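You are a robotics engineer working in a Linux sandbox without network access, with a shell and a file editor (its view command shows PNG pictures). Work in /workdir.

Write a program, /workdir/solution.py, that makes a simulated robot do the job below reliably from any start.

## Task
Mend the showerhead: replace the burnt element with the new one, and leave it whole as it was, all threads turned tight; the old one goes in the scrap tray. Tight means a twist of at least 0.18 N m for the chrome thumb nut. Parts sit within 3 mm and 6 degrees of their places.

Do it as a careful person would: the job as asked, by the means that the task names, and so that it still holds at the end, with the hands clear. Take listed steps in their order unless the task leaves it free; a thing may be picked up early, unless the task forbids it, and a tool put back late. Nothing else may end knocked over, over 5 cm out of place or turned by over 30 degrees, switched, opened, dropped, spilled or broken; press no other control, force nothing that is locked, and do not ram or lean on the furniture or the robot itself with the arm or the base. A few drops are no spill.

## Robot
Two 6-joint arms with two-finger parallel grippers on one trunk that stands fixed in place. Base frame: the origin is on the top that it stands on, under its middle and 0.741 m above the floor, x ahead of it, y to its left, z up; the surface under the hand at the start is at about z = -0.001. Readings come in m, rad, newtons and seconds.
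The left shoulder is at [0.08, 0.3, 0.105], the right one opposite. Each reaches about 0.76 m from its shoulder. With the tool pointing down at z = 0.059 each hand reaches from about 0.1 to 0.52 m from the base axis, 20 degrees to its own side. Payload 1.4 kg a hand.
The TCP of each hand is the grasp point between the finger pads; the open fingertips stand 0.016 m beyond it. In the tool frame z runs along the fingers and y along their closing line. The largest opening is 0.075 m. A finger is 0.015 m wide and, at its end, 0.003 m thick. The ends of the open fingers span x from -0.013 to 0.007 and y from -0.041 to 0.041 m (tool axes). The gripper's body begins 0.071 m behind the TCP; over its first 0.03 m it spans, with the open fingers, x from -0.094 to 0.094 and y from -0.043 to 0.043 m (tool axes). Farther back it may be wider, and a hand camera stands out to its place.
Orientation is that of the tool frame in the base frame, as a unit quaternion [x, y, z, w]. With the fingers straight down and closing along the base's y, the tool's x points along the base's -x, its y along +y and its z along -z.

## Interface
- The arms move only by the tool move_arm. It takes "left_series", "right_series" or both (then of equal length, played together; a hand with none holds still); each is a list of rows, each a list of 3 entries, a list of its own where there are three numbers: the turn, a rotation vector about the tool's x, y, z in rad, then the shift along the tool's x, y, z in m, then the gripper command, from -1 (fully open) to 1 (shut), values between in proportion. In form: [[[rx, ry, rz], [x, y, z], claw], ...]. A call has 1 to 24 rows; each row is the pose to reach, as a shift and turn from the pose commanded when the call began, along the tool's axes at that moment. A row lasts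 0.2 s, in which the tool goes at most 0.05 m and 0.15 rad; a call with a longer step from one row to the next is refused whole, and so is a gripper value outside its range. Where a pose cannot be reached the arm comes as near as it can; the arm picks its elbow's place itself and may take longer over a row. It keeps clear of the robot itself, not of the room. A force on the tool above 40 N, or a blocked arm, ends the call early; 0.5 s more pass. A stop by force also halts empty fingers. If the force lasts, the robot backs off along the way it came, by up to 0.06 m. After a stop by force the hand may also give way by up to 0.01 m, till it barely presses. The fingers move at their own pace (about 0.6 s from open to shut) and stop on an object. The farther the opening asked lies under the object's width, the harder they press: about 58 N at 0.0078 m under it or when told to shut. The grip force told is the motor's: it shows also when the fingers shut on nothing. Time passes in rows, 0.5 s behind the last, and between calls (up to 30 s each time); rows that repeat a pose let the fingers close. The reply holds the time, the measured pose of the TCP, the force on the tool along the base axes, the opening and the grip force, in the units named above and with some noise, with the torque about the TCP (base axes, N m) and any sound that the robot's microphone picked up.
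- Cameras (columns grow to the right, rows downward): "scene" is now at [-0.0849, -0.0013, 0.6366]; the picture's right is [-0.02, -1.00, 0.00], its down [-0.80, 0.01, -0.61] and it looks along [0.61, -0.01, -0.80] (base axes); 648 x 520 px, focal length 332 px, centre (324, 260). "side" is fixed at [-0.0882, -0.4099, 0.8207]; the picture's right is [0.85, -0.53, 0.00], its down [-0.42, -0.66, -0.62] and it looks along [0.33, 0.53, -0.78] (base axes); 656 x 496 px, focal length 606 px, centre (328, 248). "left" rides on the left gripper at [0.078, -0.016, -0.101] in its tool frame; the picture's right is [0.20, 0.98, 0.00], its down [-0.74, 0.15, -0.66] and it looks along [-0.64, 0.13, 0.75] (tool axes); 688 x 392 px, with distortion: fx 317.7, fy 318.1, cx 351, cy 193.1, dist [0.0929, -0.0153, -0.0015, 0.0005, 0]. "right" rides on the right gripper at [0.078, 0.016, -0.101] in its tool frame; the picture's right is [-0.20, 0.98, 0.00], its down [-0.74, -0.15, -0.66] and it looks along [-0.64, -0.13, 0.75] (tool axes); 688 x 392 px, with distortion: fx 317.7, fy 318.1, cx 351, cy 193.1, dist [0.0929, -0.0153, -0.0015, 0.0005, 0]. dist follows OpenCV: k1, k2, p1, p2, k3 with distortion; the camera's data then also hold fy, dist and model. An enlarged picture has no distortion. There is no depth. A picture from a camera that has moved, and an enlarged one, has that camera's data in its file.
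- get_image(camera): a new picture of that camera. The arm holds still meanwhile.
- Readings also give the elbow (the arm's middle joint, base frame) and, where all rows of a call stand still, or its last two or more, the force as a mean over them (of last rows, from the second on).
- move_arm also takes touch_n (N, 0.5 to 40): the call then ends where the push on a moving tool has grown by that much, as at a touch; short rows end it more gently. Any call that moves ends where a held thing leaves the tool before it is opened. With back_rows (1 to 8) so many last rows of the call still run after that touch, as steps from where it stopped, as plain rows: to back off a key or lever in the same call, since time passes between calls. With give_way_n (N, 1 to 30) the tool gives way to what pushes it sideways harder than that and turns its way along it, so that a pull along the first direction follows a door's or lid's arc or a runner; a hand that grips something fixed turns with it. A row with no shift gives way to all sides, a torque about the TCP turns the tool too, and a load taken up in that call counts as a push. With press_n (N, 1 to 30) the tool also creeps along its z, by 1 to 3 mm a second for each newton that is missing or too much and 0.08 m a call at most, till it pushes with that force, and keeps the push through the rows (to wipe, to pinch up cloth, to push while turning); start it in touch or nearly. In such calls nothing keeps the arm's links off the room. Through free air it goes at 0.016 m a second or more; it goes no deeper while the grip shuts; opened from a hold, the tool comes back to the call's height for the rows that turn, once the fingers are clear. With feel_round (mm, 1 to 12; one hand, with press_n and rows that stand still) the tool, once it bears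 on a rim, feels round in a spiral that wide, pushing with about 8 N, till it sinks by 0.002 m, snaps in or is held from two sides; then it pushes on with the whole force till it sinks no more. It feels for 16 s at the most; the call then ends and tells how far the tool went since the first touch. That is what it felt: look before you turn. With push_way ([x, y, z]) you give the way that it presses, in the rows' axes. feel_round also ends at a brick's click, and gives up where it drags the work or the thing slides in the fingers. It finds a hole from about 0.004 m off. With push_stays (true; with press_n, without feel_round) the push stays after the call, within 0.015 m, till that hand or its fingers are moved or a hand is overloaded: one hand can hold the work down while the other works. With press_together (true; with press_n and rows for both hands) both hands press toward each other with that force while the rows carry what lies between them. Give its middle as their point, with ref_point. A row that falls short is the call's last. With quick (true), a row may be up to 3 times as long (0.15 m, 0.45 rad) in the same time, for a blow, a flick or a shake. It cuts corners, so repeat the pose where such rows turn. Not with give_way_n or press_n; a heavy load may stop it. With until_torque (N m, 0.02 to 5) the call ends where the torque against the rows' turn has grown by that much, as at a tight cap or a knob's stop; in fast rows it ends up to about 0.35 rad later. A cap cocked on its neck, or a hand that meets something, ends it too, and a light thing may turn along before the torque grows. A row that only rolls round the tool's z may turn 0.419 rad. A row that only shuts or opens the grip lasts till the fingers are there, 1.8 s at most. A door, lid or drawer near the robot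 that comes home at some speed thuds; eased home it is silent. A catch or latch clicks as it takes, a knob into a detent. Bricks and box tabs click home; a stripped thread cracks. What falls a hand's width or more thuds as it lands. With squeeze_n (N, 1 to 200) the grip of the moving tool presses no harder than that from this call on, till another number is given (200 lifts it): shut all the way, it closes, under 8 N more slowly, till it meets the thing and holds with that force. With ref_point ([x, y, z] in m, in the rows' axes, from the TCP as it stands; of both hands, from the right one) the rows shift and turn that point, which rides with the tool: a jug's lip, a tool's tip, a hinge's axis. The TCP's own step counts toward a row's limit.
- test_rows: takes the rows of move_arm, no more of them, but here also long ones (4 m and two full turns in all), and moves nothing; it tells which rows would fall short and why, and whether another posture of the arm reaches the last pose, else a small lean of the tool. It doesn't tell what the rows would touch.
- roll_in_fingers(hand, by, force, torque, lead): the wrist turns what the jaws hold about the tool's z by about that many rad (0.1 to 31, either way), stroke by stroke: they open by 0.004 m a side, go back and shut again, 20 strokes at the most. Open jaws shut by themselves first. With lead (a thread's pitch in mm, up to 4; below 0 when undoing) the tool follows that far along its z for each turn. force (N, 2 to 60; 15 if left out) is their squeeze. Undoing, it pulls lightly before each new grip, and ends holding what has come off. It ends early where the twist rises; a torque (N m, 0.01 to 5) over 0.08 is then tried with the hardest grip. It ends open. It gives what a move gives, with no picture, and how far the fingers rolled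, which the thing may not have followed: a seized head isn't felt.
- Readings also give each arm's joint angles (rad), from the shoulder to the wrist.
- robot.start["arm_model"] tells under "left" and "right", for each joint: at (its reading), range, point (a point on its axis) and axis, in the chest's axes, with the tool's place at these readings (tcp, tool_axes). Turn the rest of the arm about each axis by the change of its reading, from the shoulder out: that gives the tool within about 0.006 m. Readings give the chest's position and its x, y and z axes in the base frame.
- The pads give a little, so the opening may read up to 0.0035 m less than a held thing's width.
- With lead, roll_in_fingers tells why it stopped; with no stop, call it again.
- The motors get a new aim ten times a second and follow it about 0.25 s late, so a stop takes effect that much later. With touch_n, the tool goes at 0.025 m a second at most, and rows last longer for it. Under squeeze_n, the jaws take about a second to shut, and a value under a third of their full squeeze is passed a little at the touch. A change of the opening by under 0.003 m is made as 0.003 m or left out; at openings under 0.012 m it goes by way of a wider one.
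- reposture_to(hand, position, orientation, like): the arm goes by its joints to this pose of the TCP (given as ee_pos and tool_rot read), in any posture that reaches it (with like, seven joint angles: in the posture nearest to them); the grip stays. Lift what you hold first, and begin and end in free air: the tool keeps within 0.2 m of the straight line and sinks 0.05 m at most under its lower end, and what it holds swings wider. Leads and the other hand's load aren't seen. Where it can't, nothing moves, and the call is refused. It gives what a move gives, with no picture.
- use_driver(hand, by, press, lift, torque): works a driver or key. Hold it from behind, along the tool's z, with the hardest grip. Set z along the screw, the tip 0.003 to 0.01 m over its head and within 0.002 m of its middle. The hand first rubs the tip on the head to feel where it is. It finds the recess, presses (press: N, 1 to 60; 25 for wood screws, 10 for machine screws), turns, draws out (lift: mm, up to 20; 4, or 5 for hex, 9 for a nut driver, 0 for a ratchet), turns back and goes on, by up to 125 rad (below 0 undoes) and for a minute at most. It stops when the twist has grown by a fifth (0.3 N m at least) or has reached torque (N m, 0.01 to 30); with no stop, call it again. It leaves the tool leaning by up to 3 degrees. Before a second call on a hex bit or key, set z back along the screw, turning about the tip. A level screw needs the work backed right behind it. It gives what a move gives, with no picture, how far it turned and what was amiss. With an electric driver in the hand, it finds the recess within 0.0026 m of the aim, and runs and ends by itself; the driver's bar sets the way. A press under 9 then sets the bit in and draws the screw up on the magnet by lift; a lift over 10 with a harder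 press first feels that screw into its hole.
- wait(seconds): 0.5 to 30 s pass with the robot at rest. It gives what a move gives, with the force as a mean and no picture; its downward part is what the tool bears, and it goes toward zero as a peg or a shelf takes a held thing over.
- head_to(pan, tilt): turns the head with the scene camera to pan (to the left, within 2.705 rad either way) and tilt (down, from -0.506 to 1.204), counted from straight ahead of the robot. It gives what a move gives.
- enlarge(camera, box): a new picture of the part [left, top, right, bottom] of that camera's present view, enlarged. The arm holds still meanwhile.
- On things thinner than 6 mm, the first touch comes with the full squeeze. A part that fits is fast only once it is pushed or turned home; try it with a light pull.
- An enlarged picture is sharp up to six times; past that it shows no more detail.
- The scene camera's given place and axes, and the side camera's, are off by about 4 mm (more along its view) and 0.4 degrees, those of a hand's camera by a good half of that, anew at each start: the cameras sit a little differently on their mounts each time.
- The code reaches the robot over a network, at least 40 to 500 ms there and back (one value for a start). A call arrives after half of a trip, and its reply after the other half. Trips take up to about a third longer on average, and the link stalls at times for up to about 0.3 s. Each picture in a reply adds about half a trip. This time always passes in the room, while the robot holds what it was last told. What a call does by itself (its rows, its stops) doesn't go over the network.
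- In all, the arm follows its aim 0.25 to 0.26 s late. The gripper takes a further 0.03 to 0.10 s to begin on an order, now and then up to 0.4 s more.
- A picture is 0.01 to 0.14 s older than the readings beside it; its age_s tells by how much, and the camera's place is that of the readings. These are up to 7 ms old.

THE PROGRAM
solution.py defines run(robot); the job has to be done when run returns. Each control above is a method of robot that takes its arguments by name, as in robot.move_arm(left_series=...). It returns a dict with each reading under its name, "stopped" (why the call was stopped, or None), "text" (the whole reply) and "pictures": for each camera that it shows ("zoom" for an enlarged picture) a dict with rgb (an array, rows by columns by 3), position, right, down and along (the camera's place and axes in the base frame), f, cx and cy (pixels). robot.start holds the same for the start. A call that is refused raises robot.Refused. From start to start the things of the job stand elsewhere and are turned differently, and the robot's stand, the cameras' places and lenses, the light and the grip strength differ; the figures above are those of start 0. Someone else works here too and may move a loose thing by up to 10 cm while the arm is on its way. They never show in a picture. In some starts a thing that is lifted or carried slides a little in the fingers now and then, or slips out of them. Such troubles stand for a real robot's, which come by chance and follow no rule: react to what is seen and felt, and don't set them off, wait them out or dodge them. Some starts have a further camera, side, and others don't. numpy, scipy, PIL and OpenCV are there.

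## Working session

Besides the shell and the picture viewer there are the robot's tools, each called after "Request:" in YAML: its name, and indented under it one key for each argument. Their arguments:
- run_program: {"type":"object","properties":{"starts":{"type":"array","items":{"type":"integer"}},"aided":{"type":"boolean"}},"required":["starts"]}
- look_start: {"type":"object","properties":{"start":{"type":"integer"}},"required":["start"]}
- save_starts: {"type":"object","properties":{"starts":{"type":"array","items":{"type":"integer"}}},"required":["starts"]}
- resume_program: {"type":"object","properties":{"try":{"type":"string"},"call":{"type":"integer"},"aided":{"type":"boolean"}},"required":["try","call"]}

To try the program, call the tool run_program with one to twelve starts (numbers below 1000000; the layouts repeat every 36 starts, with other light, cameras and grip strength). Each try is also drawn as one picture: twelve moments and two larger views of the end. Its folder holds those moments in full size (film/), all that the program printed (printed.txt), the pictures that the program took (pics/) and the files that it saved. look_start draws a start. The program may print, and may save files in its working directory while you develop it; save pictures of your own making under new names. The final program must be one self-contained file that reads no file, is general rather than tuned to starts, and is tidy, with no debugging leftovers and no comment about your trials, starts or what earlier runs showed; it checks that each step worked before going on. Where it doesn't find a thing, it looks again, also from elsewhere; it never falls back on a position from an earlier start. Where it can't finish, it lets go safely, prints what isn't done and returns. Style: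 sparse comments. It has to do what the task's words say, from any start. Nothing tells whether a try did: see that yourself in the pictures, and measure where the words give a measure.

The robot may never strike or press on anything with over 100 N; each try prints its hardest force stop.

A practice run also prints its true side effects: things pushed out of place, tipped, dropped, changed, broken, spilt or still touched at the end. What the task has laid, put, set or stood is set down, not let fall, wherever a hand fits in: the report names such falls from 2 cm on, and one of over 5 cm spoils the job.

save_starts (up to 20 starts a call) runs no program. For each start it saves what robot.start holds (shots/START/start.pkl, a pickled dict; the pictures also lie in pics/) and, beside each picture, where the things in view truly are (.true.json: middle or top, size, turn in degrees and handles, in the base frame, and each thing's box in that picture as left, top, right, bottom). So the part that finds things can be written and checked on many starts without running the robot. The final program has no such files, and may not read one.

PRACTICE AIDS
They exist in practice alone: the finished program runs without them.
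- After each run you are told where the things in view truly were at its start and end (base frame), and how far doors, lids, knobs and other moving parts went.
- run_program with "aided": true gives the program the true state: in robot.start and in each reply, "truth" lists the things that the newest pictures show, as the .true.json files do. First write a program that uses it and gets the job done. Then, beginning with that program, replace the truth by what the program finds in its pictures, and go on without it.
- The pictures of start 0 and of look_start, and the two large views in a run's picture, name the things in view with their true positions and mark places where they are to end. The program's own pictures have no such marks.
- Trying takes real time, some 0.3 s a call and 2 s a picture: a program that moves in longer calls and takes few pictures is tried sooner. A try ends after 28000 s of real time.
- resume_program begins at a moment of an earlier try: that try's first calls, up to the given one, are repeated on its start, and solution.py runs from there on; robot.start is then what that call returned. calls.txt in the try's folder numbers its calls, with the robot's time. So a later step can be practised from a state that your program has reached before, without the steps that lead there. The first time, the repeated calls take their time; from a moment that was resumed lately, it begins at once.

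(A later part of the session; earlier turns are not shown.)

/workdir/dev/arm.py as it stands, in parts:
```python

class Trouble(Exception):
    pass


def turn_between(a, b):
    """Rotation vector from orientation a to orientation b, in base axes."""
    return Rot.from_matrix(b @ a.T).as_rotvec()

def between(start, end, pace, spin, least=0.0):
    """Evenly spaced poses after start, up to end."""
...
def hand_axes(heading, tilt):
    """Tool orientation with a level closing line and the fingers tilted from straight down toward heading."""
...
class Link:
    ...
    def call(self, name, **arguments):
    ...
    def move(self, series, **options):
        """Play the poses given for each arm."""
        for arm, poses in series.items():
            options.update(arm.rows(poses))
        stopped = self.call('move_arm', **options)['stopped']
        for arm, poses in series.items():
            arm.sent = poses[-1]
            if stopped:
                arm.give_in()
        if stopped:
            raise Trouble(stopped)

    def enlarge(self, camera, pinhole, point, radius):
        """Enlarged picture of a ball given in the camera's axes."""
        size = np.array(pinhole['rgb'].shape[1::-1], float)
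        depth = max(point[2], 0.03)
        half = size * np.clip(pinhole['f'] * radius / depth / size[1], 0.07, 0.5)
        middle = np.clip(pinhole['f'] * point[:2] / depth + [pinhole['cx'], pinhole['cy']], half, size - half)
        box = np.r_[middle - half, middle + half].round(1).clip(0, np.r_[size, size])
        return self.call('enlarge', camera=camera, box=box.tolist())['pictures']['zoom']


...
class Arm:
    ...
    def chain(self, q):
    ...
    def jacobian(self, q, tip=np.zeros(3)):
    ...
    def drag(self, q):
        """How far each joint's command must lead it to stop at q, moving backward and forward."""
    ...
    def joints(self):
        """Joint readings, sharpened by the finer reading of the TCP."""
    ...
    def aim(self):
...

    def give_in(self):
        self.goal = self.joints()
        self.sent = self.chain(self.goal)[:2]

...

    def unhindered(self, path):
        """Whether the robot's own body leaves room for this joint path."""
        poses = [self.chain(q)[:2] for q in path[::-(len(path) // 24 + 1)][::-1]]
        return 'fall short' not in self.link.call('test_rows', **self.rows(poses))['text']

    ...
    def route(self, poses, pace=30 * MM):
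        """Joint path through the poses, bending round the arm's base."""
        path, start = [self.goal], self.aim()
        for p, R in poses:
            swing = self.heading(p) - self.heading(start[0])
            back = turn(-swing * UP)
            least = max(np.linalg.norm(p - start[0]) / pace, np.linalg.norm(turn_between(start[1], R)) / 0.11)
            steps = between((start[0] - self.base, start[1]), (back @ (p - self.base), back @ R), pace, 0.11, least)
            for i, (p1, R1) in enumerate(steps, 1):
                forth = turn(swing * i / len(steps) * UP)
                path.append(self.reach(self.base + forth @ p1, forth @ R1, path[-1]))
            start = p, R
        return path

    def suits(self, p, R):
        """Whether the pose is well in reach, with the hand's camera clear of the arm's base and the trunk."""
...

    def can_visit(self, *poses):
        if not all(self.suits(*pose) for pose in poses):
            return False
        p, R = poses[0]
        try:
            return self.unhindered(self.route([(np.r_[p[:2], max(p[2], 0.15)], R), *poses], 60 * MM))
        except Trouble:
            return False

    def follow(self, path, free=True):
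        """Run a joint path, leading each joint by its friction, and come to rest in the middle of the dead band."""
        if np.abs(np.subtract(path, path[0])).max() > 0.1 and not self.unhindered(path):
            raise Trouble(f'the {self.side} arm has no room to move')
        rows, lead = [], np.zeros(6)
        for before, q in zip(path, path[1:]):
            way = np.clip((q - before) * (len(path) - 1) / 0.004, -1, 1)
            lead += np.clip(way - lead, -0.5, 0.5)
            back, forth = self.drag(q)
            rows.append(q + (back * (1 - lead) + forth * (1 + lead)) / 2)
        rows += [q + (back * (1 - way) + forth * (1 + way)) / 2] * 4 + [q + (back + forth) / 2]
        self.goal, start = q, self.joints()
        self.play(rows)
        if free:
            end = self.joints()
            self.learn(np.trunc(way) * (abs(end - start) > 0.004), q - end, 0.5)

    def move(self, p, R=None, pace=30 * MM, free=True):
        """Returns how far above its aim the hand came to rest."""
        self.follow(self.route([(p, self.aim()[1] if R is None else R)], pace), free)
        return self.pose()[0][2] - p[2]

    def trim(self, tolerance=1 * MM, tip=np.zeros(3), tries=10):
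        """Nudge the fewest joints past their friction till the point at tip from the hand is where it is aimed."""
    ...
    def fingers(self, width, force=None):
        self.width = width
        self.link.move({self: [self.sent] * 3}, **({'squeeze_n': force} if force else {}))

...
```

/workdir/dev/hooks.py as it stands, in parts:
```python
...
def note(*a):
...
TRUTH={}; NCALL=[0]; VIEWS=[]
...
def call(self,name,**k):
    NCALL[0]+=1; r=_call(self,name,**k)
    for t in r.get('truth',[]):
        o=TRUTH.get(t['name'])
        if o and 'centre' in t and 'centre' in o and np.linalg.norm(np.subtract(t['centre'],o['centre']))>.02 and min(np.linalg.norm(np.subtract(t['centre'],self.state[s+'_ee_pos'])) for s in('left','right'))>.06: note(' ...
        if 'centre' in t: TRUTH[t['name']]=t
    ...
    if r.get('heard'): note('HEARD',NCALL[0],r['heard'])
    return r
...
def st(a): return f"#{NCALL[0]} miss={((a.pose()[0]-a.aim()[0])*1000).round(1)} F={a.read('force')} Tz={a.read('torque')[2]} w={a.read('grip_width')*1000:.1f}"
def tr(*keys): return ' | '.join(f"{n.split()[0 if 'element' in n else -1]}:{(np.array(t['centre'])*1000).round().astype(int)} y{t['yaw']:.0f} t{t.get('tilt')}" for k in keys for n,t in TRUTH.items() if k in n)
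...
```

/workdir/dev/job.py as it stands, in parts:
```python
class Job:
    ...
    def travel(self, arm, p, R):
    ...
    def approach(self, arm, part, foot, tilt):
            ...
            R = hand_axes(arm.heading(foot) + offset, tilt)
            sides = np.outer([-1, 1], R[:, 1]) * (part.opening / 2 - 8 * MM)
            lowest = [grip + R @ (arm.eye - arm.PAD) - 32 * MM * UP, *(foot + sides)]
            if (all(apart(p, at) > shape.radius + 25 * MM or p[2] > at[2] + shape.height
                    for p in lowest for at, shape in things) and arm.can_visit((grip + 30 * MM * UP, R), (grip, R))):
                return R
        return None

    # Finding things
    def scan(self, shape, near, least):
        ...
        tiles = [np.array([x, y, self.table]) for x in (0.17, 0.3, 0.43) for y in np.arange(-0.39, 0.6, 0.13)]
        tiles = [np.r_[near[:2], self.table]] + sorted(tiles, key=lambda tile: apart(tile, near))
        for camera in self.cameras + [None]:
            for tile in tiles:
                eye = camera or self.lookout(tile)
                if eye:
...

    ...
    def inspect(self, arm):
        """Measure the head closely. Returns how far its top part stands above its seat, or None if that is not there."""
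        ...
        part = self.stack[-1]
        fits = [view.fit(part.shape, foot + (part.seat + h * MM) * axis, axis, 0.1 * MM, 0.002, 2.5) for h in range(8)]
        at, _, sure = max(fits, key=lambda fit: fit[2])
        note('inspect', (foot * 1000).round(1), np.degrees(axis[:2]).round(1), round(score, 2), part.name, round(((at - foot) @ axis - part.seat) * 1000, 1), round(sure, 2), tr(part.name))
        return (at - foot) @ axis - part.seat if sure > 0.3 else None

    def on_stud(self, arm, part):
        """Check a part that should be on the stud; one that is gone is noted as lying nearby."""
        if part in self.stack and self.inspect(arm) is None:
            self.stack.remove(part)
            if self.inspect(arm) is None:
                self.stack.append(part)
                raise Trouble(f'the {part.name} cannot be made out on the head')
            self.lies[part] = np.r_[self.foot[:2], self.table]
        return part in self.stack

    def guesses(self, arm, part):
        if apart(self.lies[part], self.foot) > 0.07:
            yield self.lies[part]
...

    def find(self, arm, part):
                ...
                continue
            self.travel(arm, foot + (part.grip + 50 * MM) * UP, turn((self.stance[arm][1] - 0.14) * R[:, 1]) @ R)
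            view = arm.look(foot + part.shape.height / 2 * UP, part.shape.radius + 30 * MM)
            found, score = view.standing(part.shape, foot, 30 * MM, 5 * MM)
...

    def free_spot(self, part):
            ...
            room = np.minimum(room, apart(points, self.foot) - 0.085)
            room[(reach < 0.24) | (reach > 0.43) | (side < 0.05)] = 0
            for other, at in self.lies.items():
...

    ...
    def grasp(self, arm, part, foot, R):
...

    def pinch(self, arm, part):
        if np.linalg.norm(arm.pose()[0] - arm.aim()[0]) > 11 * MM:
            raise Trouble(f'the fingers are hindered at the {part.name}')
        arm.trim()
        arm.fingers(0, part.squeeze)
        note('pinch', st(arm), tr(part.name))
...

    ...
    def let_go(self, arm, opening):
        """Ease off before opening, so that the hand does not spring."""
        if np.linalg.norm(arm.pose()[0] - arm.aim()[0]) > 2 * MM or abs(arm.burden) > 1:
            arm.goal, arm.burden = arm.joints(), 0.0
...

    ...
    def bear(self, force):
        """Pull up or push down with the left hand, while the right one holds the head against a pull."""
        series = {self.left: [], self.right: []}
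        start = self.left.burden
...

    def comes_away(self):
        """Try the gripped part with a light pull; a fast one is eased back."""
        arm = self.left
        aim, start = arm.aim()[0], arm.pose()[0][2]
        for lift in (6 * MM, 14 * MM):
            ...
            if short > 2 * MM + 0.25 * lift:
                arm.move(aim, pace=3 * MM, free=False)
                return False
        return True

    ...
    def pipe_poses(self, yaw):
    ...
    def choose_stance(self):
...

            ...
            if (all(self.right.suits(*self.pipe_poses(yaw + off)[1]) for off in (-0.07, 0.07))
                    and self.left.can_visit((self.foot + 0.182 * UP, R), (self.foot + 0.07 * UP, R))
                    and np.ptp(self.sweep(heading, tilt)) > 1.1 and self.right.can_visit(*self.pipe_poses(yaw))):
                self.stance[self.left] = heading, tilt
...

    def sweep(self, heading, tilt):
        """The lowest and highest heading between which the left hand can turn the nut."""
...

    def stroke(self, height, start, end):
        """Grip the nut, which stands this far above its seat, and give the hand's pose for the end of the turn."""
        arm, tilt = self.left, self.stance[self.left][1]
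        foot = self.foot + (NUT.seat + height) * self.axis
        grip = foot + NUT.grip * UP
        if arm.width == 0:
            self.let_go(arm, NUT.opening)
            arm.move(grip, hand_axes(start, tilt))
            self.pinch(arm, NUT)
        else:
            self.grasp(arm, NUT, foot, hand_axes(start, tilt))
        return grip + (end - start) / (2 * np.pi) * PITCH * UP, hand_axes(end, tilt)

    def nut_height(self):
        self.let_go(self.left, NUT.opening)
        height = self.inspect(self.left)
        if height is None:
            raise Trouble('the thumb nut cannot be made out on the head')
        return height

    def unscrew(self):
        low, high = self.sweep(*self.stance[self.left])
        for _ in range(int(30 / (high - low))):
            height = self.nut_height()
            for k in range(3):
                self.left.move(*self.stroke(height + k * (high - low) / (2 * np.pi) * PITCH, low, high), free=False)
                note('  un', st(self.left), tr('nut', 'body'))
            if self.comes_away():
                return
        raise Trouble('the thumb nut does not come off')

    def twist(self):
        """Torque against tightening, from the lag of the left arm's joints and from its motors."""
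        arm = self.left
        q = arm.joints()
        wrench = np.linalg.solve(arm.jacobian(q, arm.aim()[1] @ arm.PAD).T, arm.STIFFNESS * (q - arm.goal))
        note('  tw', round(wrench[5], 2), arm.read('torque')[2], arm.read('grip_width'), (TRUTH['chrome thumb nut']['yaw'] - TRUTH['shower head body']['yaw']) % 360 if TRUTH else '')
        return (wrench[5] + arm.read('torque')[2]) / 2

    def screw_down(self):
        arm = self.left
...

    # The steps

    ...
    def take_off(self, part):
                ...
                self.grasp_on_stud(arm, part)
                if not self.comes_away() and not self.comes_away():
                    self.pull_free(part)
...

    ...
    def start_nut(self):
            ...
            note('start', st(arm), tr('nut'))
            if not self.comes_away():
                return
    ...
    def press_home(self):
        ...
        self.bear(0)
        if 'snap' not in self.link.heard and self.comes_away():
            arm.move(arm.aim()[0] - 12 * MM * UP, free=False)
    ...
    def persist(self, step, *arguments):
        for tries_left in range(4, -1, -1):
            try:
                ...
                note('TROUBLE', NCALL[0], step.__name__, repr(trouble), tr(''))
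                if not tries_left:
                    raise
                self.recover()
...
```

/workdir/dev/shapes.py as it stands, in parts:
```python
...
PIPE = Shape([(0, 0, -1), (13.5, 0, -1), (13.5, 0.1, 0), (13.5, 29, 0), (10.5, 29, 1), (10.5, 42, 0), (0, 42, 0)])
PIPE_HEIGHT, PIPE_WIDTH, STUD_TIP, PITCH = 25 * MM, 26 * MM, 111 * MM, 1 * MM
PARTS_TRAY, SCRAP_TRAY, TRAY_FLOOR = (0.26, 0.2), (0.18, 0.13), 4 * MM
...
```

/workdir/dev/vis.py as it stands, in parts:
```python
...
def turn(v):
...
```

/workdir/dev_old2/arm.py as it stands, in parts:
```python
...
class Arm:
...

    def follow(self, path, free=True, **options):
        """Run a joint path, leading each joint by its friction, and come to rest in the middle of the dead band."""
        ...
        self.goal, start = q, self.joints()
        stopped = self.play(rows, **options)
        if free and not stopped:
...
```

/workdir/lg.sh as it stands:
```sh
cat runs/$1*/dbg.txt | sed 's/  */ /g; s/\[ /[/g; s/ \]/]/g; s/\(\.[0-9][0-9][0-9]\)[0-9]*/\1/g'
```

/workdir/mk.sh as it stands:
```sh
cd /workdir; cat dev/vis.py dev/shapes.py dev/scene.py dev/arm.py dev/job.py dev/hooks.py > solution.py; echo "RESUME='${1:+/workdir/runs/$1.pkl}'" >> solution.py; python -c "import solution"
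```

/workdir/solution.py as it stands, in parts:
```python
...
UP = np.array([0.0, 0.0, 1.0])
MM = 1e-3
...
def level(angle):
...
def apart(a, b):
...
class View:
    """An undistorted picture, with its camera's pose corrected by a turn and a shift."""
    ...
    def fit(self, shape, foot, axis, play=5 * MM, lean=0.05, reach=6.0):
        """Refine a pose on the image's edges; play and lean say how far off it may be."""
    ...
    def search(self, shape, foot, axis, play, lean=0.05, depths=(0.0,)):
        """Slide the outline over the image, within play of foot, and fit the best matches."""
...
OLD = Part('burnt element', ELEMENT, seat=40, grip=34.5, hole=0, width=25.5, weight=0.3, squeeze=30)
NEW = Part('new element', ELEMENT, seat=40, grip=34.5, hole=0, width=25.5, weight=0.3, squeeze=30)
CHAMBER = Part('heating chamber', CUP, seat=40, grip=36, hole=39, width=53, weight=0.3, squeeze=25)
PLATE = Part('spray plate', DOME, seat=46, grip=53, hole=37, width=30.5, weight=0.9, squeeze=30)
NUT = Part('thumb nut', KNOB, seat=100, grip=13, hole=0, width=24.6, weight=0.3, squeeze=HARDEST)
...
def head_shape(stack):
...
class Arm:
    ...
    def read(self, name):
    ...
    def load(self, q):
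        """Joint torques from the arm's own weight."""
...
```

```bash
cd /workdir && ./lg.sh 027_start8 | sed -n '/== 10/,$p' | grep -E '^ tw' | cut -c4- | sed 's/ 0.02\([0-9]*\)/ w\1/' | tr '\n' ';'; echo; ./lg.sh 027_start8 | sed -n '/== 11/,$p' | cut -c1-130|head -8; for s in 6 1 8; do ./lg.sh 027_start$s | grep -E '^ tug' | cut -c9- | tr '\n' ';'; echo; ./lg.sh 027_start$s | grep -E '^ down|^laid' | sed 's/^laid.*/|/; s/ down \([-0-9]*\) \([-0-9.]*\) .* \([0-9]*\)\].*/\2@\3/' | tr '\n' ' '; echo;  ./lg.sh 027_start$s | grep -E '^(held|peck)' | cut -c1-48 | tr '\n' ';'; echo; done
cat > tmp/n1.py <<'EOF'
import pickle,glob,sys
exec(open('/workdir/solution.py').read().split('import pickle, time')[0])
np.set_printoptions(precision=2,suppress=True,linewidth=200)
res={}
for r in sorted(glob.glob('runs/027*')):
  for tag,p,T in pickle.load(open(r+'/views.pkl','rb')):
    if 'inspect' not in tag: continue
    b=T['shower head body']; foot=np.array(b['centre'])-.028*level(np.radians(b['yaw']))-.055*UP
    stack=[q for q in (OLD,NEW,CHAMBER,PLATE,NUT) for n,t in T.items() if q.name in n and apart(np.array(t['centre']),foot)<.01]
    v=View(p); f,ax,sc=v.search(head_shape(stack),foot,UP,.025,.03,np.arange(-12,13,4)*MM)
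    if sc<.35: continue
    def rise(part,f,ax):
        fits=[v.fit(part.shape,f+(part.seat+h*MM)*ax,ax,.6*MM,.01,4) for h in range(8)]; at,_,s=max(fits,key=lambda x:x[2]); return ((at-f)@ax-part.seat)*1000,s
    if stack:
        h,s=rise(stack[-1],f,ax); res.setdefault(stack[-1].name,[]).append(s)
        if stack[-1] is NUT: res.setdefault('h',[]).append(h)
    nxt={None:OLD,OLD:CHAMBER,NEW:CHAMBER,CHAMBER:PLATE,PLATE:NUT}.get(stack[-1] if stack else None)
    if nxt:
        f,ax,sc=v.search(head_shape(stack+[nxt]),foot,UP,.025,.03,np.arange(-12,13,4)*MM); res.setdefault('no '+nxt.name,[]).append(rise(nxt,f,ax)[1])
for k,x in res.items(): print(k,np.round(x,1) if k=='h' else np.percentile(x,[0,10,50,100]))
EOF
python tmp/n1.py
```

```text
 0.13 0.03 w4 264.0; 0.03 -0.01 w4 156.0; 0.12 0.01 w4 45.0; 0.1 0.04 w4 296.0; 0.05 -0.01 w4 187.0; 0.13 0.04 w4 78.0; 0.06 w 0.024 331.0; 0.12 w 0.024 221.0; 0.09 0.05 w4 112.0; 0.31 0.03 w4 3.0; 0.06 0.01 w4 254.0; -0.02 0.01 w4 145.0; 0.05 0.07 w4 37.0; 0.16 0.03 w4 289.0; 0.11 0.06 w4 180.0; -0.03 0.05 w4 173.0; 0.14 0.04 w4 166.0; 0.12 0.01 w4 159.0; 0.16 w 0.024 153.0; -0.01 0.05 w4 145.0; 0.08 0.04 w4 139.0; 0.12 0.04 w4 132.0; -0.03 0.01 w4 125.0; 0.08 w 0.024 118.0; 0.08 0.03 w4 111.0; -0.04 0.03 w4 104.0; w 0.03 0.024 98.0; -0.01 0.04 w4 91.0; 0.08 0.08 w4 84.0; 0.13 0.05 w4 77.0; 0.17 0.03 w4 71.0; 0.18 0.04 w4 64.0; 0.21 0.04 w4 57.0; 0.15 w 0.024 50.0; -0.0 0.03 w4 43.0; 0.12 0.04 w4 37.0; 0.04 0.05 w4 30.0; 0.11 0.03 w4 23.0; -0.05 w 0.024 16.0; 0.1 w 0.024 9.0; 0.04 0.08 w4 2.0; 0.03 w 0.024 356.0; 0.03 0.0 w4 349.0; 0.01 0.01 w4 342.0; 0.09 w 0.024 335.0; 0.09 -0.01 w4 328.0; 0.3 0.06 w4 322.0; -0.03 w 0.024 315.0; 0.09 -0.02 w4 309.0; 0.21 -0.01 w4 302.0; 0.04 0.01 w4 295.0; 0.04 -0.03 w4 288.0; w 0.03 0.024 282.0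; 0.11 -0.02 w4 275.0; 0.0 w 0.024 268.0; 0.03 -0.02 w4 261.0; 0.08 0.07 w4 255.0; w -0.02 0.024 248.0; 0.01 0.0 w4 241.0; 0.0 -0.05 w4 235.0; 0.09 0.04 w4 228.0; 0.2 0.04 w4 221.0; 0.18 0.01 w4 215.0; 0.27 0.0 w4 208.0; 0.41 w 0.024 202.0; 0.1 -0.01 w4 195.0; 0.28 w 0.024 189.0; 0.07 0.01 w4 182.0; 0.12 0.01 w4 175.0; 0.16 0.01 w4 169.0; 0.1 0.01 w4 162.0; 0.1 0.01 w4 155.0; 0.08 0.06 w4 149.0; 0.01 -0.01 w4 142.0; 0.01 0.05 w4 135.0; -0.0 -0.02 w4 128.0; -0.09 -0.02 w4 122.0; w -0.02 0.024 115.0; 0.05 0.09 w4 109.0; 0.46 0.13 w4 104.0; 0.85 0.28 w4 98.0;
== 11 leaving the showerhead as it stood 953 1720.8
head [284.213 -5.503 -9.169] 0.77 -86.1 0.83 body:[296 -32 47] y-87 t0
inspect [284.7 -4.7 -7.8] [-0.2 0.1] 0.65 thumb nut 0.1 0.42 nut:[295 -4 100] y11 t0
pinch #975 miss=[-0. 0.1 2.3] F=[1.2 -0.2 1.1] Tz=-0.01 w=24.5 nut:[295 -4 100] y11 t0
MOVED 977 shower head body [0.296, -0.032, 0.047] [0.323, -0.022, 0.047] 0
turned #977 miss=[4.8 -0.9 2.4] F=[-0.2 0. 2.4] Tz=-0.07 w=24.5 nut:[302 -4 100] y57 t0 | body:[323 -22 47] y-42 t0
head [291.632 -5.104 -9.075] 0.76 -40.8 0.73 body:[323 -22 47] y-42 t0
== DONE 986 body:[323 -22 47] y-42 t0 | plate:[302 -4 64] y-40 t0 | new:[302 -4 49] y-61 t0 | nut:[302 -4 100] y57 t0 | tray:[314 
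06 5.9;06 4.9;06 5.4;06 5.8;06 5.2;06 5.6;06 -0.5;14 -1.6;06 -2.7;14 -2.4;06 0.1;14 -0.6;06 5.3;
1.3@23 -0.2@18 0.5@15 -0.1@10 3.2@10 7.0@10 | -0.6@34 -2.0@28 -0.0@26 2.0@24 4.8@24 8.6@24 | -0.5@36 -0.6@31 -0.9@27 1.1@25 2.2@22 5.9@22 | 1.0@163 1.5@163 1.5@163 0.2@163 2.5@163 6.4@163 | 
held [-0.8 -0.4 -0.2] [-0.4 -2.1 0.1] 0.68 new:[;peck [0. 0. 0.] #511 miss=[-0. -0.9 2.1] F=[0.2 ;held [-0.3 -0.5 -0.1] [-0.4 -0.5 0.2] 0.63 chamb;peck [0. 0. 0.] #554 miss=[0.2 -0.1 -1.] F=[-0.2;held [-0.1 0.1 0.2] [-0.7 0.1 0.3] 0.63 plate:[2;peck [0. 0. 0.] #591 miss=[0.2 0.2 1.8] F=[-0.7 ;held [0.7 -0.2 0.9] [0.2 0.3 -0.1] 0.5 nut:[284 ;peck [0. 0. 0.] #623 miss=[-0.7 -0.3 3.5] F=[-0.;
06 5.8;06 5.0;06 5.8;06 5.2;06 5.5;06 5.7;06 5.8;06 -0.5;14 -0.8;06 0.9;14 0.1;06 1.1;14 -0.7;
0.6@22 -0.5@17 0.6@14 -0.1@9 0.7@6 4.5@6 8.3@6 | 0.3@43 1.3@40 -0.0@34 0.4@31 2.0@28 5.6@28 | 1.1@30 -0.2@24 0.3@21 1.1@18 4.9@18 8.7@18 | 0.3@35 -0.2@30 -0.9@25 0.1@23 0.7@19 4.6@19 8.4@19 | 
held [0.1 0.1 0.9] [0. 0.8 -0.] 0.74 new:[197 21;peck [0. 0. 0.] #557 miss=[0.5 -0.4 -1.2] F=[-0.;
06 5.2;06 5.8;06 5.4;06 5.5;06 5.3;06 5.5;06 -0.2;14 -0.2;06 2.9;14 3.7;06 2.3;14 1.4;06 5.6;
0.9@18 0.6@14 0.5@9 0.4@5 2.8@4 6.5@4 | 1.8@31 0.7@26 1.3@23 1.7@19 4.2@18 8.0@18 | 0.6@30 -1.6@24 0.6@22 -0.8@17 2.9@17 6.5@16 | 1.0@163 -0.1@163 1.7@163 1.3@163 2.3@163 5.9@163 | 
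held [-0.1 -0. 0.5] [0.1 0.7 -0.] 0.71 new:[295 ;peck [0. 0. 0.] #521 miss=[-0.7 0.2 -0.2] F=[0.4;held [1. -0.2 0.4] [-0.6 0.6 0.2] 0.63 chamber:[;peck [0. 0. 0.] #563 miss=[-0.5 -0.4 -0.5] F=[-0;held [-0.9 -0.1 -0.1] [0.5 -0.4 -0.2] 0.69 plate;peck [0. 0. 0.] #601 miss=[0.2 -0. -0.5] F=[0.7 ;held [-0.7 -0. 0.3] [-1.2 0.4 0.4] 0.53 nut:[294;peck [0. 0. 0.] #634 miss=[-0.8 0.6 2.9] F=[-0.1;
thumb nut [0.54 0.56 0.6  0.65]
h [0.4 0.7 0.5 1.2 1.9 2.6 3.3 4.5 5.  5.7 0.4 0.1 0.7 2.  3.2 4.1 4.7 5.4 6.2 5.6 5.6 5.6 6.2 6.1 6.  0.4 0.4 0.1 1.  1.7 2.6 3.8 4.8 5.2 5.2 5.  4.4 3.3 2.2 1.3 0.6 0.3 0.3]
spray plate [0.7  0.71 0.72 0.77]
no thumb nut [0.13 0.14 0.14 0.16]
heating chamber [0.62 0.63 0.67 0.75]
no spray plate [0.22 0.24 0.24 0.27]
burnt element [0.   0.32 0.56 0.64]
no heating chamber [0.08 0.09 0.11 0.28]
no burnt element [0.22 0.22 0.24 0.25]
new element [0.56 0.56 0.6  0.61]
```

```bash
cd /workdir && ls -l --time-style=full-iso runs/027_start{1,6,8}/{dbg.txt,c3.pkl,c4.pkl,c8.pkl,film.png} | awk '{print $7,$9}'; nproc; du -sh runs/027*; cat > solution.py <<'EOF'
import time
def run(robot):
    t=time.time()
    r=robot.move_arm(left_series=[[[0,0,0],[0.04*k,0,0],0] for k in range(1,10)])
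    print(r['text'][:300],'...',r['text'][-400:]); print([k for k in r if k not in robot.start]); print(time.time()-t); t=time.time()
    for i in range(5): robot.test_rows(left_series=[[[0,0,0],[-0.004*k,0,0],0] for k in range(1,10)])
    print('test',time.time()-t); t=time.time()
    for i in range(5): robot.move_arm(left_series=[[[0,0,0],[-0.001*k,0,0],0] for k in range(1,10)])
    print('move',time.time()-t); t=time.time()
    for i in range(5): robot.enlarge(camera='scene',box=[100,100,200,200])
    print('pic',time.time()-t); t=time.time()
EOF
```

```text
04:11:18.040201928 runs/027_start1/c3.pkl
04:33:36.866576353 runs/027_start1/c4.pkl
04:40:36.072465892 runs/027_start1/c8.pkl
04:41:59.095056664 runs/027_start1/dbg.txt
00:00:00.000000000 runs/027_start1/film.png
04:11:03.107094949 runs/027_start6/c3.pkl
04:34:50.293539612 runs/027_start6/c4.pkl
04:42:22.792595384 runs/027_start6/c8.pkl
05:11:14.527260866 runs/027_start6/dbg.txt
00:00:00.000000000 runs/027_start6/film.png
04:11:37.760202760 runs/027_start8/c3.pkl
04:37:47.776921528 runs/027_start8/c4.pkl
04:46:27.180245824 runs/027_start8/c8.pkl
05:16:31.885980289 runs/027_start8/dbg.txt
00:00:00.000000000 runs/027_start8/film.png
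2
85M	runs/027_start1
209M	runs/027_start6
114M	runs/027_start8
```

Request:
run_program:
  starts: [6]
  aided: true

```text
start 6: the program ran to its end; ended at 18 s after 16 calls; force stops 0; side effects: none; picture: runs/028_start6/film.png
truly, at the start (base frame, m): shower head body middle [0.273, -0.012, 0.052], turned -106.0 degrees; pale blue spray plate middle [0.281, 0.015, 0.07], turned -106.0 degrees; new element middle [0.281, 0.213, 0.019], turned 70.0 degrees; chrome thumb nut middle [0.281, 0.015, 0.106], turned -106.0 degrees; scrap tray inside top [0.312, -0.269, 0.001], turned -58.0 degrees; scrap tray middle [0.312, -0.269, 0.003], turned -58.0 degrees; shower parts tray middle [0.302, 0.242, 0.003], turned -107.0 degrees; shower head leaflet middle [0.582, 0.006, 0.129], turned -86.0 degrees
truly, at the end (base frame, m): shower head body middle [0.273, -0.012, 0.052], turned -106.0 degrees; pale blue spray plate middle [0.281, 0.015, 0.07], turned -106.0 degrees; new element middle [0.281, 0.213, 0.019], turned 70.0 degrees; chrome thumb nut middle [0.281, 0.015, 0.106], turned -106.0 degrees; scrap tray inside top [0.312, -0.269, 0.001], turned -58.0 degrees; scrap tray middle [0.312, -0.269, 0.003], turned -58.0 degrees; shower parts tray middle [0.302, 0.242, 0.003], turned -107.0 degrees; shower head leaflet middle [0.582, 0.006, 0.129], turned -86.0 degrees
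time: 2.2
left_ee_pos: [0.169, 0.2919, 0.1165]
left_tool_rot: [0.0, 1.0, -0.011, 0.003]
left_force: [-1.1, -1.5, -3.0]
left_torque: [0.05, 0.11, 0.01]
left_grip_width: 0.038
left_gripper_force: 0.1
left_joint angles: [0.028, -0.471, 0.0, 2.215, 1.391, 1.548, 0.028]
left_elbow: [-0.04, 0.3031, 0.3401 ... 7, 1.45, 1.555, 0.019]
right_elbow: [0.197, -0.2981, 0.3419]
left joints allow a turn about the tool's z of: [2.443, -2.269]
chest position: [-0.0001, 0.0002, 0.1048]
chest axes: [[1.0, 0.0, 0.0], [0.0, 1.0, 0.0], [0.0, 0.0, 1.0]]
head pan, tilt: [-0.037, 1.016]
stops so far: 1
stopped in row 8 (left hand): the arm was blocked (arm near the robot's body); the commanded pose is now the measured one
['left hand out of reach, approached as far as the arm can', "left joints allow a turn about the tool's z of", 'stops so far', 'stopped in row 8 (left hand)']
1.0207107067108154
test 0.6904909610748291
move 5.488850831985474
pic 2.569592237472534
```

```bash
cd /workdir && cat > ed.py <<'EOF'
class F:
    def __init__(s,p): s.p='/workdir/dev/'+p; s.t=open(s.p).read()
    def rep(s,a,b):
        assert s.t.count(a)==1,(s.t.count(a),a)
        s.t=s.t.replace(a,b); s.save()
    def span(s,a,b,new):
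        assert s.t.count(a)==1,(s.t.count(a),a)
        i=s.t.index(a); j=s.t.index(b,i+len(a)) if b else len(s.t); s.t=s.t[:i]+new+s.t[j:]; s.save()
    def save(s): open(s.p,'w').write(s.t)
EOF
python - <<'EOF'
from ed import F
a=F('arm.py')
a.rep('''class Trouble(Exception):
    pass
''','''class Trouble(Exception):
    pass


class Stopped(Trouble):
    pass
''')
a.span('''        stopped = self.call('move_arm', **options)['stopped']''','''    def enlarge(''','''        reply = self.call('move_arm', **options)
        short = 'out of reach' in reply['text']
        for arm, poses in series.items():
            arm.sent = poses[-1]
            if reply['stopped'] or short:
                arm.give_in(strained=not reply['stopped'])
        if reply['stopped']:
            raise Stopped(reply['stopped'])
        if short:
            note('SHORT', [(k, v) for k, v in reply.items() if 'out of reach' in k])
            raise Trouble('a move fell short')

''')
a.span('''    def give_in(self):''','''    def unhindered''','''    def give_in(self, strained=False):
        """Take up the pose at which a move broke off; motors that still strain tell where they aim."""
        self.goal = self.joints()
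        torques = np.r_[self.read('force'), self.read('torque')] @ self.jacobian(self.goal)
        self.sent = self.chain(self.goal - strained * torques / self.STIFFNESS)[:2]

    def play(self, path, **options):
        poses = [self.sent]
        for q in path:
            poses += between(poses[-1], self.chain(q)[:2], 48 * MM, 0.148)
        for i in range(1, len(poses), 24):
            self.link.move({self: poses[i:i + 24]}, **options)

''')
a.rep("def follow(self, path, free=True):","def follow(self, path, free=True, **options):")
a.rep("self.play(rows)","self.play(rows, **options)")
a.rep("pace=30 * MM, free=True):","pace=30 * MM, free=True, **options):")
a.rep("pace), free)","pace), free, **options)")
a.rep("R)) / 0.11)","R)) / 0.13)"); a.rep("pace, 0.11, least","pace, 0.13, least")
a.span('''    def can_visit(''','''    def follow(''','''    def can_visit(self, *poses, burdens=()):
        """Whether the hand can come down through these poses and bear these loads at the last one."""
        if not all(self.suits(*pose) for pose in poses):
            return False
        p, R = poses[0]
        try:
            path = self.route([(np.r_[p[:2], max(p[2], 0.15)], R), *poses], 60 * MM)
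        except Trouble:
            return False
        loaded = [path[-1] + burden * self.jacobian(path[-1])[2] / self.STIFFNESS for burden in burdens]
        return self.unhindered(path) and all(self.unhindered(path + [q]) for q in loaded)

''')
a.rep("[self.sent] * 3}","[self.sent] * 2}")
j=F('job.py')
j.rep('''            sides = np.outer''','''            sides = np.outer''')
j.rep('''                    for p in lowest for at, shape in things) and arm.can_visit((grip + 30 * MM * UP, R), (grip, R))):
                return R
        return None
''','''                    for p in lowest for at, shape in things) and arm.can_visit((grip + 50 * MM * UP, R), (grip, R))):
                return R
        return None
''')
j.rep('''            self.travel(arm, foot + (part.grip + 50 * MM) * UP, turn((self.stance[arm][1] - 0.14) * R[:, 1]) @ R)
''','''            above = foot + (part.grip + 50 * MM) * UP
            steeper = [turn(angle * R[:, 1]) @ R for angle in np.arange(self.stance[arm][1] - 0.14, 0, -0.07)]
            self.travel(arm, above, next((S for S in steeper if arm.can_visit((above, S))), R))
''')
j.rep("0.1 * MM, 0.002, 2.5) for h in range(8)]","0.6 * MM, 0.01, 4) for h in range(8)]")
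j.rep("if sure > 0.3 else None","if sure > 0.37 else None")
j.span('''    def on_stud(''','''    def guesses(''','''    def on_stud(self, arm, part):
        """Check a part that was last known at the head; one that is not on the stud is noted as lying nearby."""
        if arm.part is part or apart(self.lies.get(part, self.foot), self.foot) > 0.07:
            return False
        below = [other for other in self.stack if other is not part]
        last = self.lies.pop(part, np.r_[self.foot[:2], self.table])
        self.stack = below + [part]
        if self.inspect(arm) is None:
            self.stack, self.lies[part] = below, last
        return part in self.stack

''')
j.rep("(reach < 0.24) | (reach > 0.43) | (side < 0.05)]","(reach < 0.24) | (reach > 0.43) | (side < 0.05) | (points[..., 0] < 0.22)]")
j.rep('''        tiles = [np.r_[near[:2], self.table]] + sorted(tiles, key=lambda tile: apart(tile, near))
        for camera in self.cameras + [None]:
            for tile in tiles:
''','''        tiles = [np.r_[near[:2], self.table]] + sorted(tiles, key=lambda tile: apart(tile, near))
        for camera in self.cameras + [None]:
            for tile in tiles if camera is self.cameras[0] else tiles[:8]:
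''')
j.rep('''    def pinch(self, arm, part):''','''    def pinch(self, arm, part, tolerance=1.2 * MM):''')
j.rep('''        arm.trim()
''','''        arm.trim(tolerance, tries=6)
''')
j.rep("> 2 * MM or abs(arm.burden) > 1:","> 3.5 * MM or abs(arm.burden) > 1:")
j.span('''        series = {self.left: [], self.right: []}''','''    def comes_away''','''        series = {}
        for arm, burden in ((self.left, force), (self.right, min(4 - force, 0))):
            for arm.burden in np.linspace(burden, arm.burden, 3):
                lead = arm.goal + arm.drag(arm.goal).mean(0)
                if arm.unhindered([lead]):
                    break
            poses = between(arm.sent, arm.chain(lead)[:2], 1, np.pi, 2 if force else 8)
            series[arm] = poses + poses[-1:]
        self.link.move(series)

''')
j.rep('''    def comes_away(self):
        """Try the gripped part with a light pull; a fast one is eased back."""
        arm = self.left
''','''    def comes_away(self, part):
        """Try the gripped part with a light pull; a fast one is eased back."""
        arm = self.left
        arm.burden = part.weight
''')
j.rep('''                arm.move(aim, pace=3 * MM, free=False)
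''','''                arm.burden = 0.0
                arm.move(aim, pace=6 * MM, free=False)
''')
j.rep("if not self.comes_away() and not self.comes_away():","if not self.comes_away(part) and not self.comes_away(part):")
j.rep('''            if not self.comes_away():''','''            if not self.comes_away(NUT):''')
j.rep("heard and self.comes_away():","heard and self.comes_away(NEW):")
j.rep("(self.foot + 0.07 * UP, R))\n","(self.foot + 0.07 * UP, R), burdens=(-30, 30))\n")
j.rep('''> 1.1 and self.right.can_visit(*self.pipe_poses(yaw))):''','''> 1.1
                    and all(self.right.can_visit(*self.pipe_poses(yaw + off), burdens=[-22]) for off in (-0.07, 0.07))):''')
j.span('''    def stroke(self''','''    # The steps''','''    def stroke(self, height, start, end):
        """Grip the nut, which stands this far above its seat, and give the hand's pose for the end of the turn."""
        arm, tilt = self.left, self.stance[self.left][1]
        foot = self.foot + (NUT.seat + np.clip(height, 0, 6 * MM)) * self.axis
        grip = foot + NUT.grip * UP
        if arm.width == 0:
            self.let_go(arm, NUT.opening)
            arm.move(grip, hand_axes(start, tilt))
            self.pinch(arm, NUT, 2 * MM)
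        else:
            self.grasp(arm, NUT, foot, hand_axes(start, tilt))
        return grip + (end - start) * LEAD * UP, hand_axes(end, tilt)

    def nut_height(self):
        if self.left.width == 0:
            self.let_go(self.left, NUT.opening)
        height = self.inspect(self.left)
        if height is None:
            raise Trouble('the thumb nut cannot be made out on the head')
        return height

    def unscrew(self):
        low, high = self.sweep(*self.stance[self.left])
        for _ in range(8):
            height = self.nut_height()
            for count in range(1, 8):
                self.left.move(*self.stroke(height, low, high), free=False)
                note('  un', st(self.left), tr('nut', 'body'))
                height += (high - low) * LEAD
                if (count == 7 or height > 5.5 * MM) and self.comes_away(NUT):
                    return
        raise Trouble('the thumb nut does not come off')

    def tighten(self, end):
        """Turn in small steps till the nut is tight or the fingers slip. Returns the greatest twist."""
        arm, twists = self.left, []
        for pose in between(arm.aim(), end, 1, 0.09):
            arm.move(*pose, free=False)
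            twists.append(arm.read('torque')[2])
            note('  tw', twists[-1], np.degrees(turn_between(pose[1], arm.pose()[1])[2]).round(1), arm.read('grip_width') * 1000, (TRUTH['chrome thumb nut']['yaw'] - TRUTH['shower head body']['yaw']) % 360 if TRUTH else '')
            if twists[-1] > 0.33 or sum(twist > 0.16 for twist in twists) > 8:
                break
        return max(twists)

    def screw_down(self):
        arm = self.left
        low, high = self.sweep(*self.stance[arm])
        for _ in range(8):
            height = self.nut_height()
            for _ in range(7):
                end = self.stroke(height, high, low)
                try:
                    arm.move(*end, free=False, until_torque=0.12)
                    height -= (high - low) * LEAD
                    snug = arm.read('torque')[2] > 0.15 or height < -1 * MM
                except Stopped:
                    snug = True
                note('  on', st(self.left), tr('nut', 'body'))
                if snug:
                    height = self.nut_height()
                    if self.tighten(self.stroke(height, high, low)) > 0.24:
                        if height > 2 * MM:
                            raise Trouble('the thumb nut binds before it is down')
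                        return
        raise Trouble('the thumb nut does not tighten')

''')
s=F('shapes.py')
s.rep("PIPE_HEIGHT, PIPE_WIDTH, STUD_TIP, PITCH = 25 * MM, 26 * MM, 111 * MM, 1 * MM","PIPE_HEIGHT, PIPE_WIDTH, STUD_TIP = 25 * MM, 26 * MM, 111 * MM\nLEAD = 1 * MM / (2 * np.pi)")
j.rep('''                if not tries_left:
''','''                seen.append(str(trouble))
                if not tries_left or seen.count(seen[-1]) > 1 and 'not found' in seen[-1]:
''')
j.rep('''        for tries_left in''','''        seen = []
        for tries_left in''')
h=F('hooks.py')
h.rep("if o and 'centre' in t","if o and o['centre'][2]<.12 and 'centre' in t")
EOF
cat > sm.sh <<'EOF'
for d in $(ls -dv runs/$1_*); do echo "## ${d#runs/} $(grep '^== [0-9]' $d/dbg.txt | awk '{printf "%s:%s ",$2,$(NF-1)}')"; ./lg.sh "${d#runs/}/../${d#runs/}" >/dev/null 2>&1; cat $d/dbg.txt | sed 's/  */ /g' | grep -E '^(== [DF]|TROUBLE|STOP|SHORT|MOVED|HEARD|stance|.*Error)' | grep -vE 'HEARD [0-9]* (pop|snap)$' | sed 's/) body:.*//; s/; the commanded pose is now the measured one//; s/\(DONE [0-9]*\).*/\1/' | cut -c1-${2:-130}; done
EOF
sed -i 's#cat runs/$1\*/dbg.txt#cat runs/$1/dbg.txt#' lg.sh; chmod +x sm.sh; ./mk.sh
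```

```text
(no output)
```

Request:
run_program:
  starts: [0,1,2,3,4,5,7,9]
  aided: true

```text
start 0: the program ran to its end; ended at 1420 s after 873 calls; force stops 0; side effects: none; picture: runs/029_start0/film.png
truly, at the start (base frame, m): shower head body middle [0.362, 0.005, 0.055], turned -84.0 degrees; pale blue spray plate middle [0.359, 0.033, 0.072], turned -84.0 degrees; new element middle [0.283, 0.291, 0.021], turned -150.0 degrees; chrome thumb nut middle [0.359, 0.033, 0.108], turned -84.0 degrees; scrap tray inside top [0.274, -0.229, 0.003], turned -88.0 degrees; shower parts tray middle [0.307, 0.287, 0.006], turned -122.0 degrees; scrap tray middle [0.274, -0.229, 0.006], turned -88.0 degrees; shower head leaflet middle [0.569, 0.057, 0.132], turned -98.0 degrees
truly, at the end (base frame, m): shower head body middle [0.369, 0.008, 0.055], turned -86.0 degrees; pale blue spray plate middle [0.367, 0.036, 0.072], turned -100.0 degrees; new element middle [0.367, 0.036, 0.058], turned 166.0 degrees; chrome thumb nut middle [0.367, 0.036, 0.108], turned -97.0 degrees; burnt element middle [0.279, -0.23, 0.021], turned -116.0 degrees; scrap tray inside top [0.274, -0.229, 0.003], turned -88.0 degrees; shower parts tray middle [0.307, 0.287, 0.006], turned -122.0 degrees; scrap tray middle [0.274, -0.229, 0.006], turned -88.0 degrees

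start 1: the program ran to its end; ended at 292 s after 1509 calls; force stops 0; side effects: none; picture: runs/029_start1/film.png
truly, at the start (base frame, m): shower head body middle [0.197, -0.061, 0.052], turned -123.0 degrees; pale blue spray plate middle [0.213, -0.037, 0.07], turned -123.0 degrees; new element middle [0.291, 0.117, 0.019], turned -90.0 degrees; chrome thumb nut middle [0.213, -0.037, 0.106], turned -123.0 degrees; scrap tray inside top [0.246, -0.276, 0.001], turned -108.0 degrees; scrap tray middle [0.246, -0.276, 0.003], turned -108.0 degrees; shower parts tray middle [0.272, 0.187, 0.003], turned -94.0 degrees; shower head leaflet middle [0.557, 0.03, 0.129], turned -82.0 degrees
truly, at the end (base frame, m): shower head body middle [0.197, -0.061, 0.052], turned -123.0 degrees; pale blue spray plate middle [0.213, -0.037, 0.07], turned -123.0 degrees; new element middle [0.291, 0.117, 0.019], turned -90.0 degrees; chrome thumb nut middle [0.213, -0.037, 0.106], turned -123.0 degrees; scrap tray inside top [0.246, -0.276, 0.001], turned -108.0 degrees; scrap tray middle [0.246, -0.276, 0.003], turned -108.0 degrees; shower parts tray middle [0.272, 0.187, 0.003], turned -94.0 degrees

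start 2: the program ran to its end; ended at 1659 s after 1652 calls; force stops 0; side effects: none; picture: runs/029_start2/film.png
truly, at the start (base frame, m): shower head body middle [0.286, -0.009, 0.053], turned -176.0 degrees; pale blue spray plate middle [0.314, -0.007, 0.071], turned -176.0 degrees; new element middle [0.266, 0.202, 0.02], turned -54.0 degrees; chrome thumb nut middle [0.314, -0.007, 0.107], turned -176.0 degrees; scrap tray inside top [0.251, -0.176, 0.002], turned -109.0 degrees; shower parts tray middle [0.331, 0.185, 0.004], turned -98.0 degrees; scrap tray middle [0.251, -0.176, 0.004], turned -109.0 degrees; shower head leaflet middle [0.558, -0.019, 0.13], turned -95.0 degrees
truly, at the end (base frame, m): shower head body middle [0.295, -0.009, 0.053], turned -176.0 degrees; pale blue spray plate middle [0.323, -0.007, 0.071], turned -171.0 degrees; new element middle [0.323, -0.008, 0.056], turned -110.0 degrees; chrome thumb nut middle [0.323, -0.008, 0.107], turned -91.0 degrees; burnt element middle [0.27, -0.164, 0.02], turned -131.0 degrees; scrap tray inside top [0.251, -0.176, 0.002], turned -109.0 degrees; scrap tray middle [0.251, -0.176, 0.004], turned -109.0 degrees; shower parts tray middle [0.331, 0.185, 0.004], turned -98.0 degrees

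start 3: the program ran to its end; ended at 705 s after 1471 calls; force stops 0; side effects: none; picture: runs/029_start3/film.png
truly, at the start (base frame, m): shower head body middle [0.21, 0.023, 0.055], turned -69.0 degrees; pale blue spray plate middle [0.199, 0.049, 0.073], turned -69.0 degrees; new element middle [0.233, 0.213, 0.022], turned -177.0 degrees; chrome thumb nut middle [0.199, 0.049, 0.109], turned -69.0 degrees; scrap tray inside top [0.319, -0.184, 0.004], turned -72.0 degrees; shower parts tray middle [0.3, 0.245, 0.006], turned -85.0 degrees; scrap tray middle [0.319, -0.184, 0.006], turned -72.0 degrees; shower head leaflet middle [0.559, 0.066, 0.133], turned -85.0 degrees
truly, at the end (base frame, m): shower head body middle [0.21, 0.023, 0.055], turned -69.0 degrees; pale blue spray plate middle [0.199, 0.049, 0.073], turned -69.0 degrees; new element middle [0.233, 0.213, 0.022], turned -177.0 degrees; chrome thumb nut middle [0.199, 0.049, 0.109], turned -69.0 degrees; scrap tray inside top [0.319, -0.184, 0.004], turned -72.0 degrees; shower parts tray middle [0.3, 0.245, 0.006], turned -85.0 degrees; scrap tray middle [0.319, -0.184, 0.006], turned -72.0 degrees

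start 4: the program ran to its end; ended at 539 s after 405 calls; force stops 0; side effects: sh body is still touched; picture: runs/029_start4/film.png
truly, at the start (base frame, m): shower head body middle [0.322, -0.084, 0.049], turned -135.0 degrees; pale blue spray plate middle [0.342, -0.065, 0.067], turned -135.0 degrees; new element middle [0.237, 0.163, 0.016], turned 62.0 degrees; chrome thumb nut middle [0.342, -0.065, 0.103], turned -135.0 degrees; scrap tray inside top [0.274, -0.292, -0.002], turned -96.0 degrees; scrap tray middle [0.274, -0.292, 0.0], turned -96.0 degrees; shower parts tray middle [0.277, 0.16, 0.0], turned -97.0 degrees; shower head leaflet middle [0.571, -0.001, 0.126], turned -82.0 degrees
truly, at the end (base frame, m): shower head body middle [0.329, -0.087, 0.049], turned -126.0 degrees; grey heating chamber middle [0.345, -0.065, 0.055], turned -126.0 degrees; pale blue spray plate middle [0.332, 0.136, 0.025], turned -119.0 degrees; new element middle [0.237, 0.163, 0.016], turned 62.0 degrees; chrome thumb nut middle [0.244, 0.106, 0.007], turned -86.0 degrees; scrap tray inside top [0.274, -0.292, -0.002], turned -96.0 degrees; scrap tray middle [0.274, -0.292, 0.0], turned -96.0 degrees; shower parts tray middle [0.277, 0.16, 0.0], turned -97.0 degrees; shower head leaflet middle [0.571, -0.001, 0.126], turned -82.0 degrees

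start 5: the program ran to its end; ended at 347 s after 971 calls; force stops 0; side effects: none; picture: runs/029_start5/film.png
truly, at the start (base frame, m): shower head body middle [0.213, -0.086, 0.054], turned -87.0 degrees; pale blue spray plate middle [0.212, -0.058, 0.071], turned -87.0 degrees; new element middle [0.253, 0.13, 0.02], turned 15.0 degrees; chrome thumb nut middle [0.212, -0.058, 0.107], turned -87.0 degrees; scrap tray inside top [0.238, -0.319, 0.002], turned -82.0 degrees; scrap tray middle [0.238, -0.319, 0.005], turned -82.0 degrees; shower parts tray middle [0.276, 0.16, 0.005], turned -112.0 degrees; shower head leaflet middle [0.555, -0.073, 0.131], turned -87.0 degrees
truly, at the end (base frame, m): shower head body middle [0.213, -0.086, 0.054], turned -87.0 degrees; pale blue spray plate middle [0.212, -0.058, 0.071], turned -87.0 degrees; new element middle [0.253, 0.13, 0.02], turned 15.0 degrees; chrome thumb nut middle [0.212, -0.058, 0.107], turned -87.0 degrees; scrap tray inside top [0.238, -0.319, 0.002], turned -82.0 degrees; scrap tray middle [0.238, -0.319, 0.005], turned -82.0 degrees; shower parts tray middle [0.276, 0.16, 0.005], turned -112.0 degrees

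start 7: the program ran to its end; ended at 1266 s after 773 calls; force stops 0; side effects: none; picture: runs/029_start7/film.png
truly, at the start (base frame, m): shower head body middle [0.362, -0.043, 0.048], turned -112.0 degrees; pale blue spray plate middle [0.372, -0.017, 0.066], turned -112.0 degrees; new element middle [0.251, 0.174, 0.015], turned 136.0 degrees; chrome thumb nut middle [0.372, -0.017, 0.101], turned -112.0 degrees; scrap tray inside top [0.233, -0.258, -0.003], turned -99.0 degrees; shower parts tray middle [0.285, 0.215, -0.001], turned -89.0 degrees; scrap tray middle [0.233, -0.258, -0.001], turned -99.0 degrees; shower head leaflet middle [0.575, 0.043, 0.125], turned -92.0 degrees
truly, at the end (base frame, m): shower head body middle [0.375, -0.046, 0.048], turned -108.0 degrees; pale blue spray plate middle [0.383, -0.02, 0.066], turned -108.0 degrees; new element middle [0.383, -0.019, 0.051], turned 149.0 degrees; chrome thumb nut middle [0.383, -0.019, 0.102], turned -17.0 degrees; burnt element middle [0.287, -0.286, 0.015], turned -154.0 degrees; scrap tray inside top [0.233, -0.258, -0.003], turned -99.0 degrees; scrap tray middle [0.233, -0.258, -0.001], turned -99.0 degrees; shower parts tray middle [0.285, 0.215, -0.001], turned -89.0 degrees

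start 9: the program ran to its end; ended at 1285 s after 775 calls; force stops 0; side effects: none; picture: runs/029_start9/film.png
truly, at the start (base frame, m): shower head body middle [0.245, -0.011, 0.05], turned -102.0 degrees; pale blue spray plate middle [0.251, 0.016, 0.067], turned -102.0 degrees; new element middle [0.239, 0.282, 0.016], turned 56.0 degrees; chrome thumb nut middle [0.251, 0.016, 0.103], turned -102.0 degrees; scrap tray inside top [0.238, -0.226, -0.002], turned -114.0 degrees; shower parts tray middle [0.302, 0.234, 0.001], turned -103.0 degrees; scrap tray middle [0.238, -0.226, 0.001], turned -114.0 degrees; shower head leaflet middle [0.575, 0.053, 0.127], turned -88.0 degrees
truly, at the end (base frame, m): shower head body middle [0.25, -0.012, 0.05], turned -102.0 degrees; pale blue spray plate middle [0.256, 0.016, 0.067], turned -102.0 degrees; new element middle [0.256, 0.016, 0.053], turned 13.0 degrees; chrome thumb nut middle [0.256, 0.016, 0.103], turned -21.0 degrees; burnt element middle [0.272, -0.223, 0.016], turned -138.0 degrees; scrap tray inside top [0.238, -0.226, -0.002], turned -114.0 degrees; scrap tray middle [0.238, -0.226, 0.001], turned -114.0 degrees; shower parts tray middle [0.302, 0.234, 0.001], turned -103.0 degrees
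```

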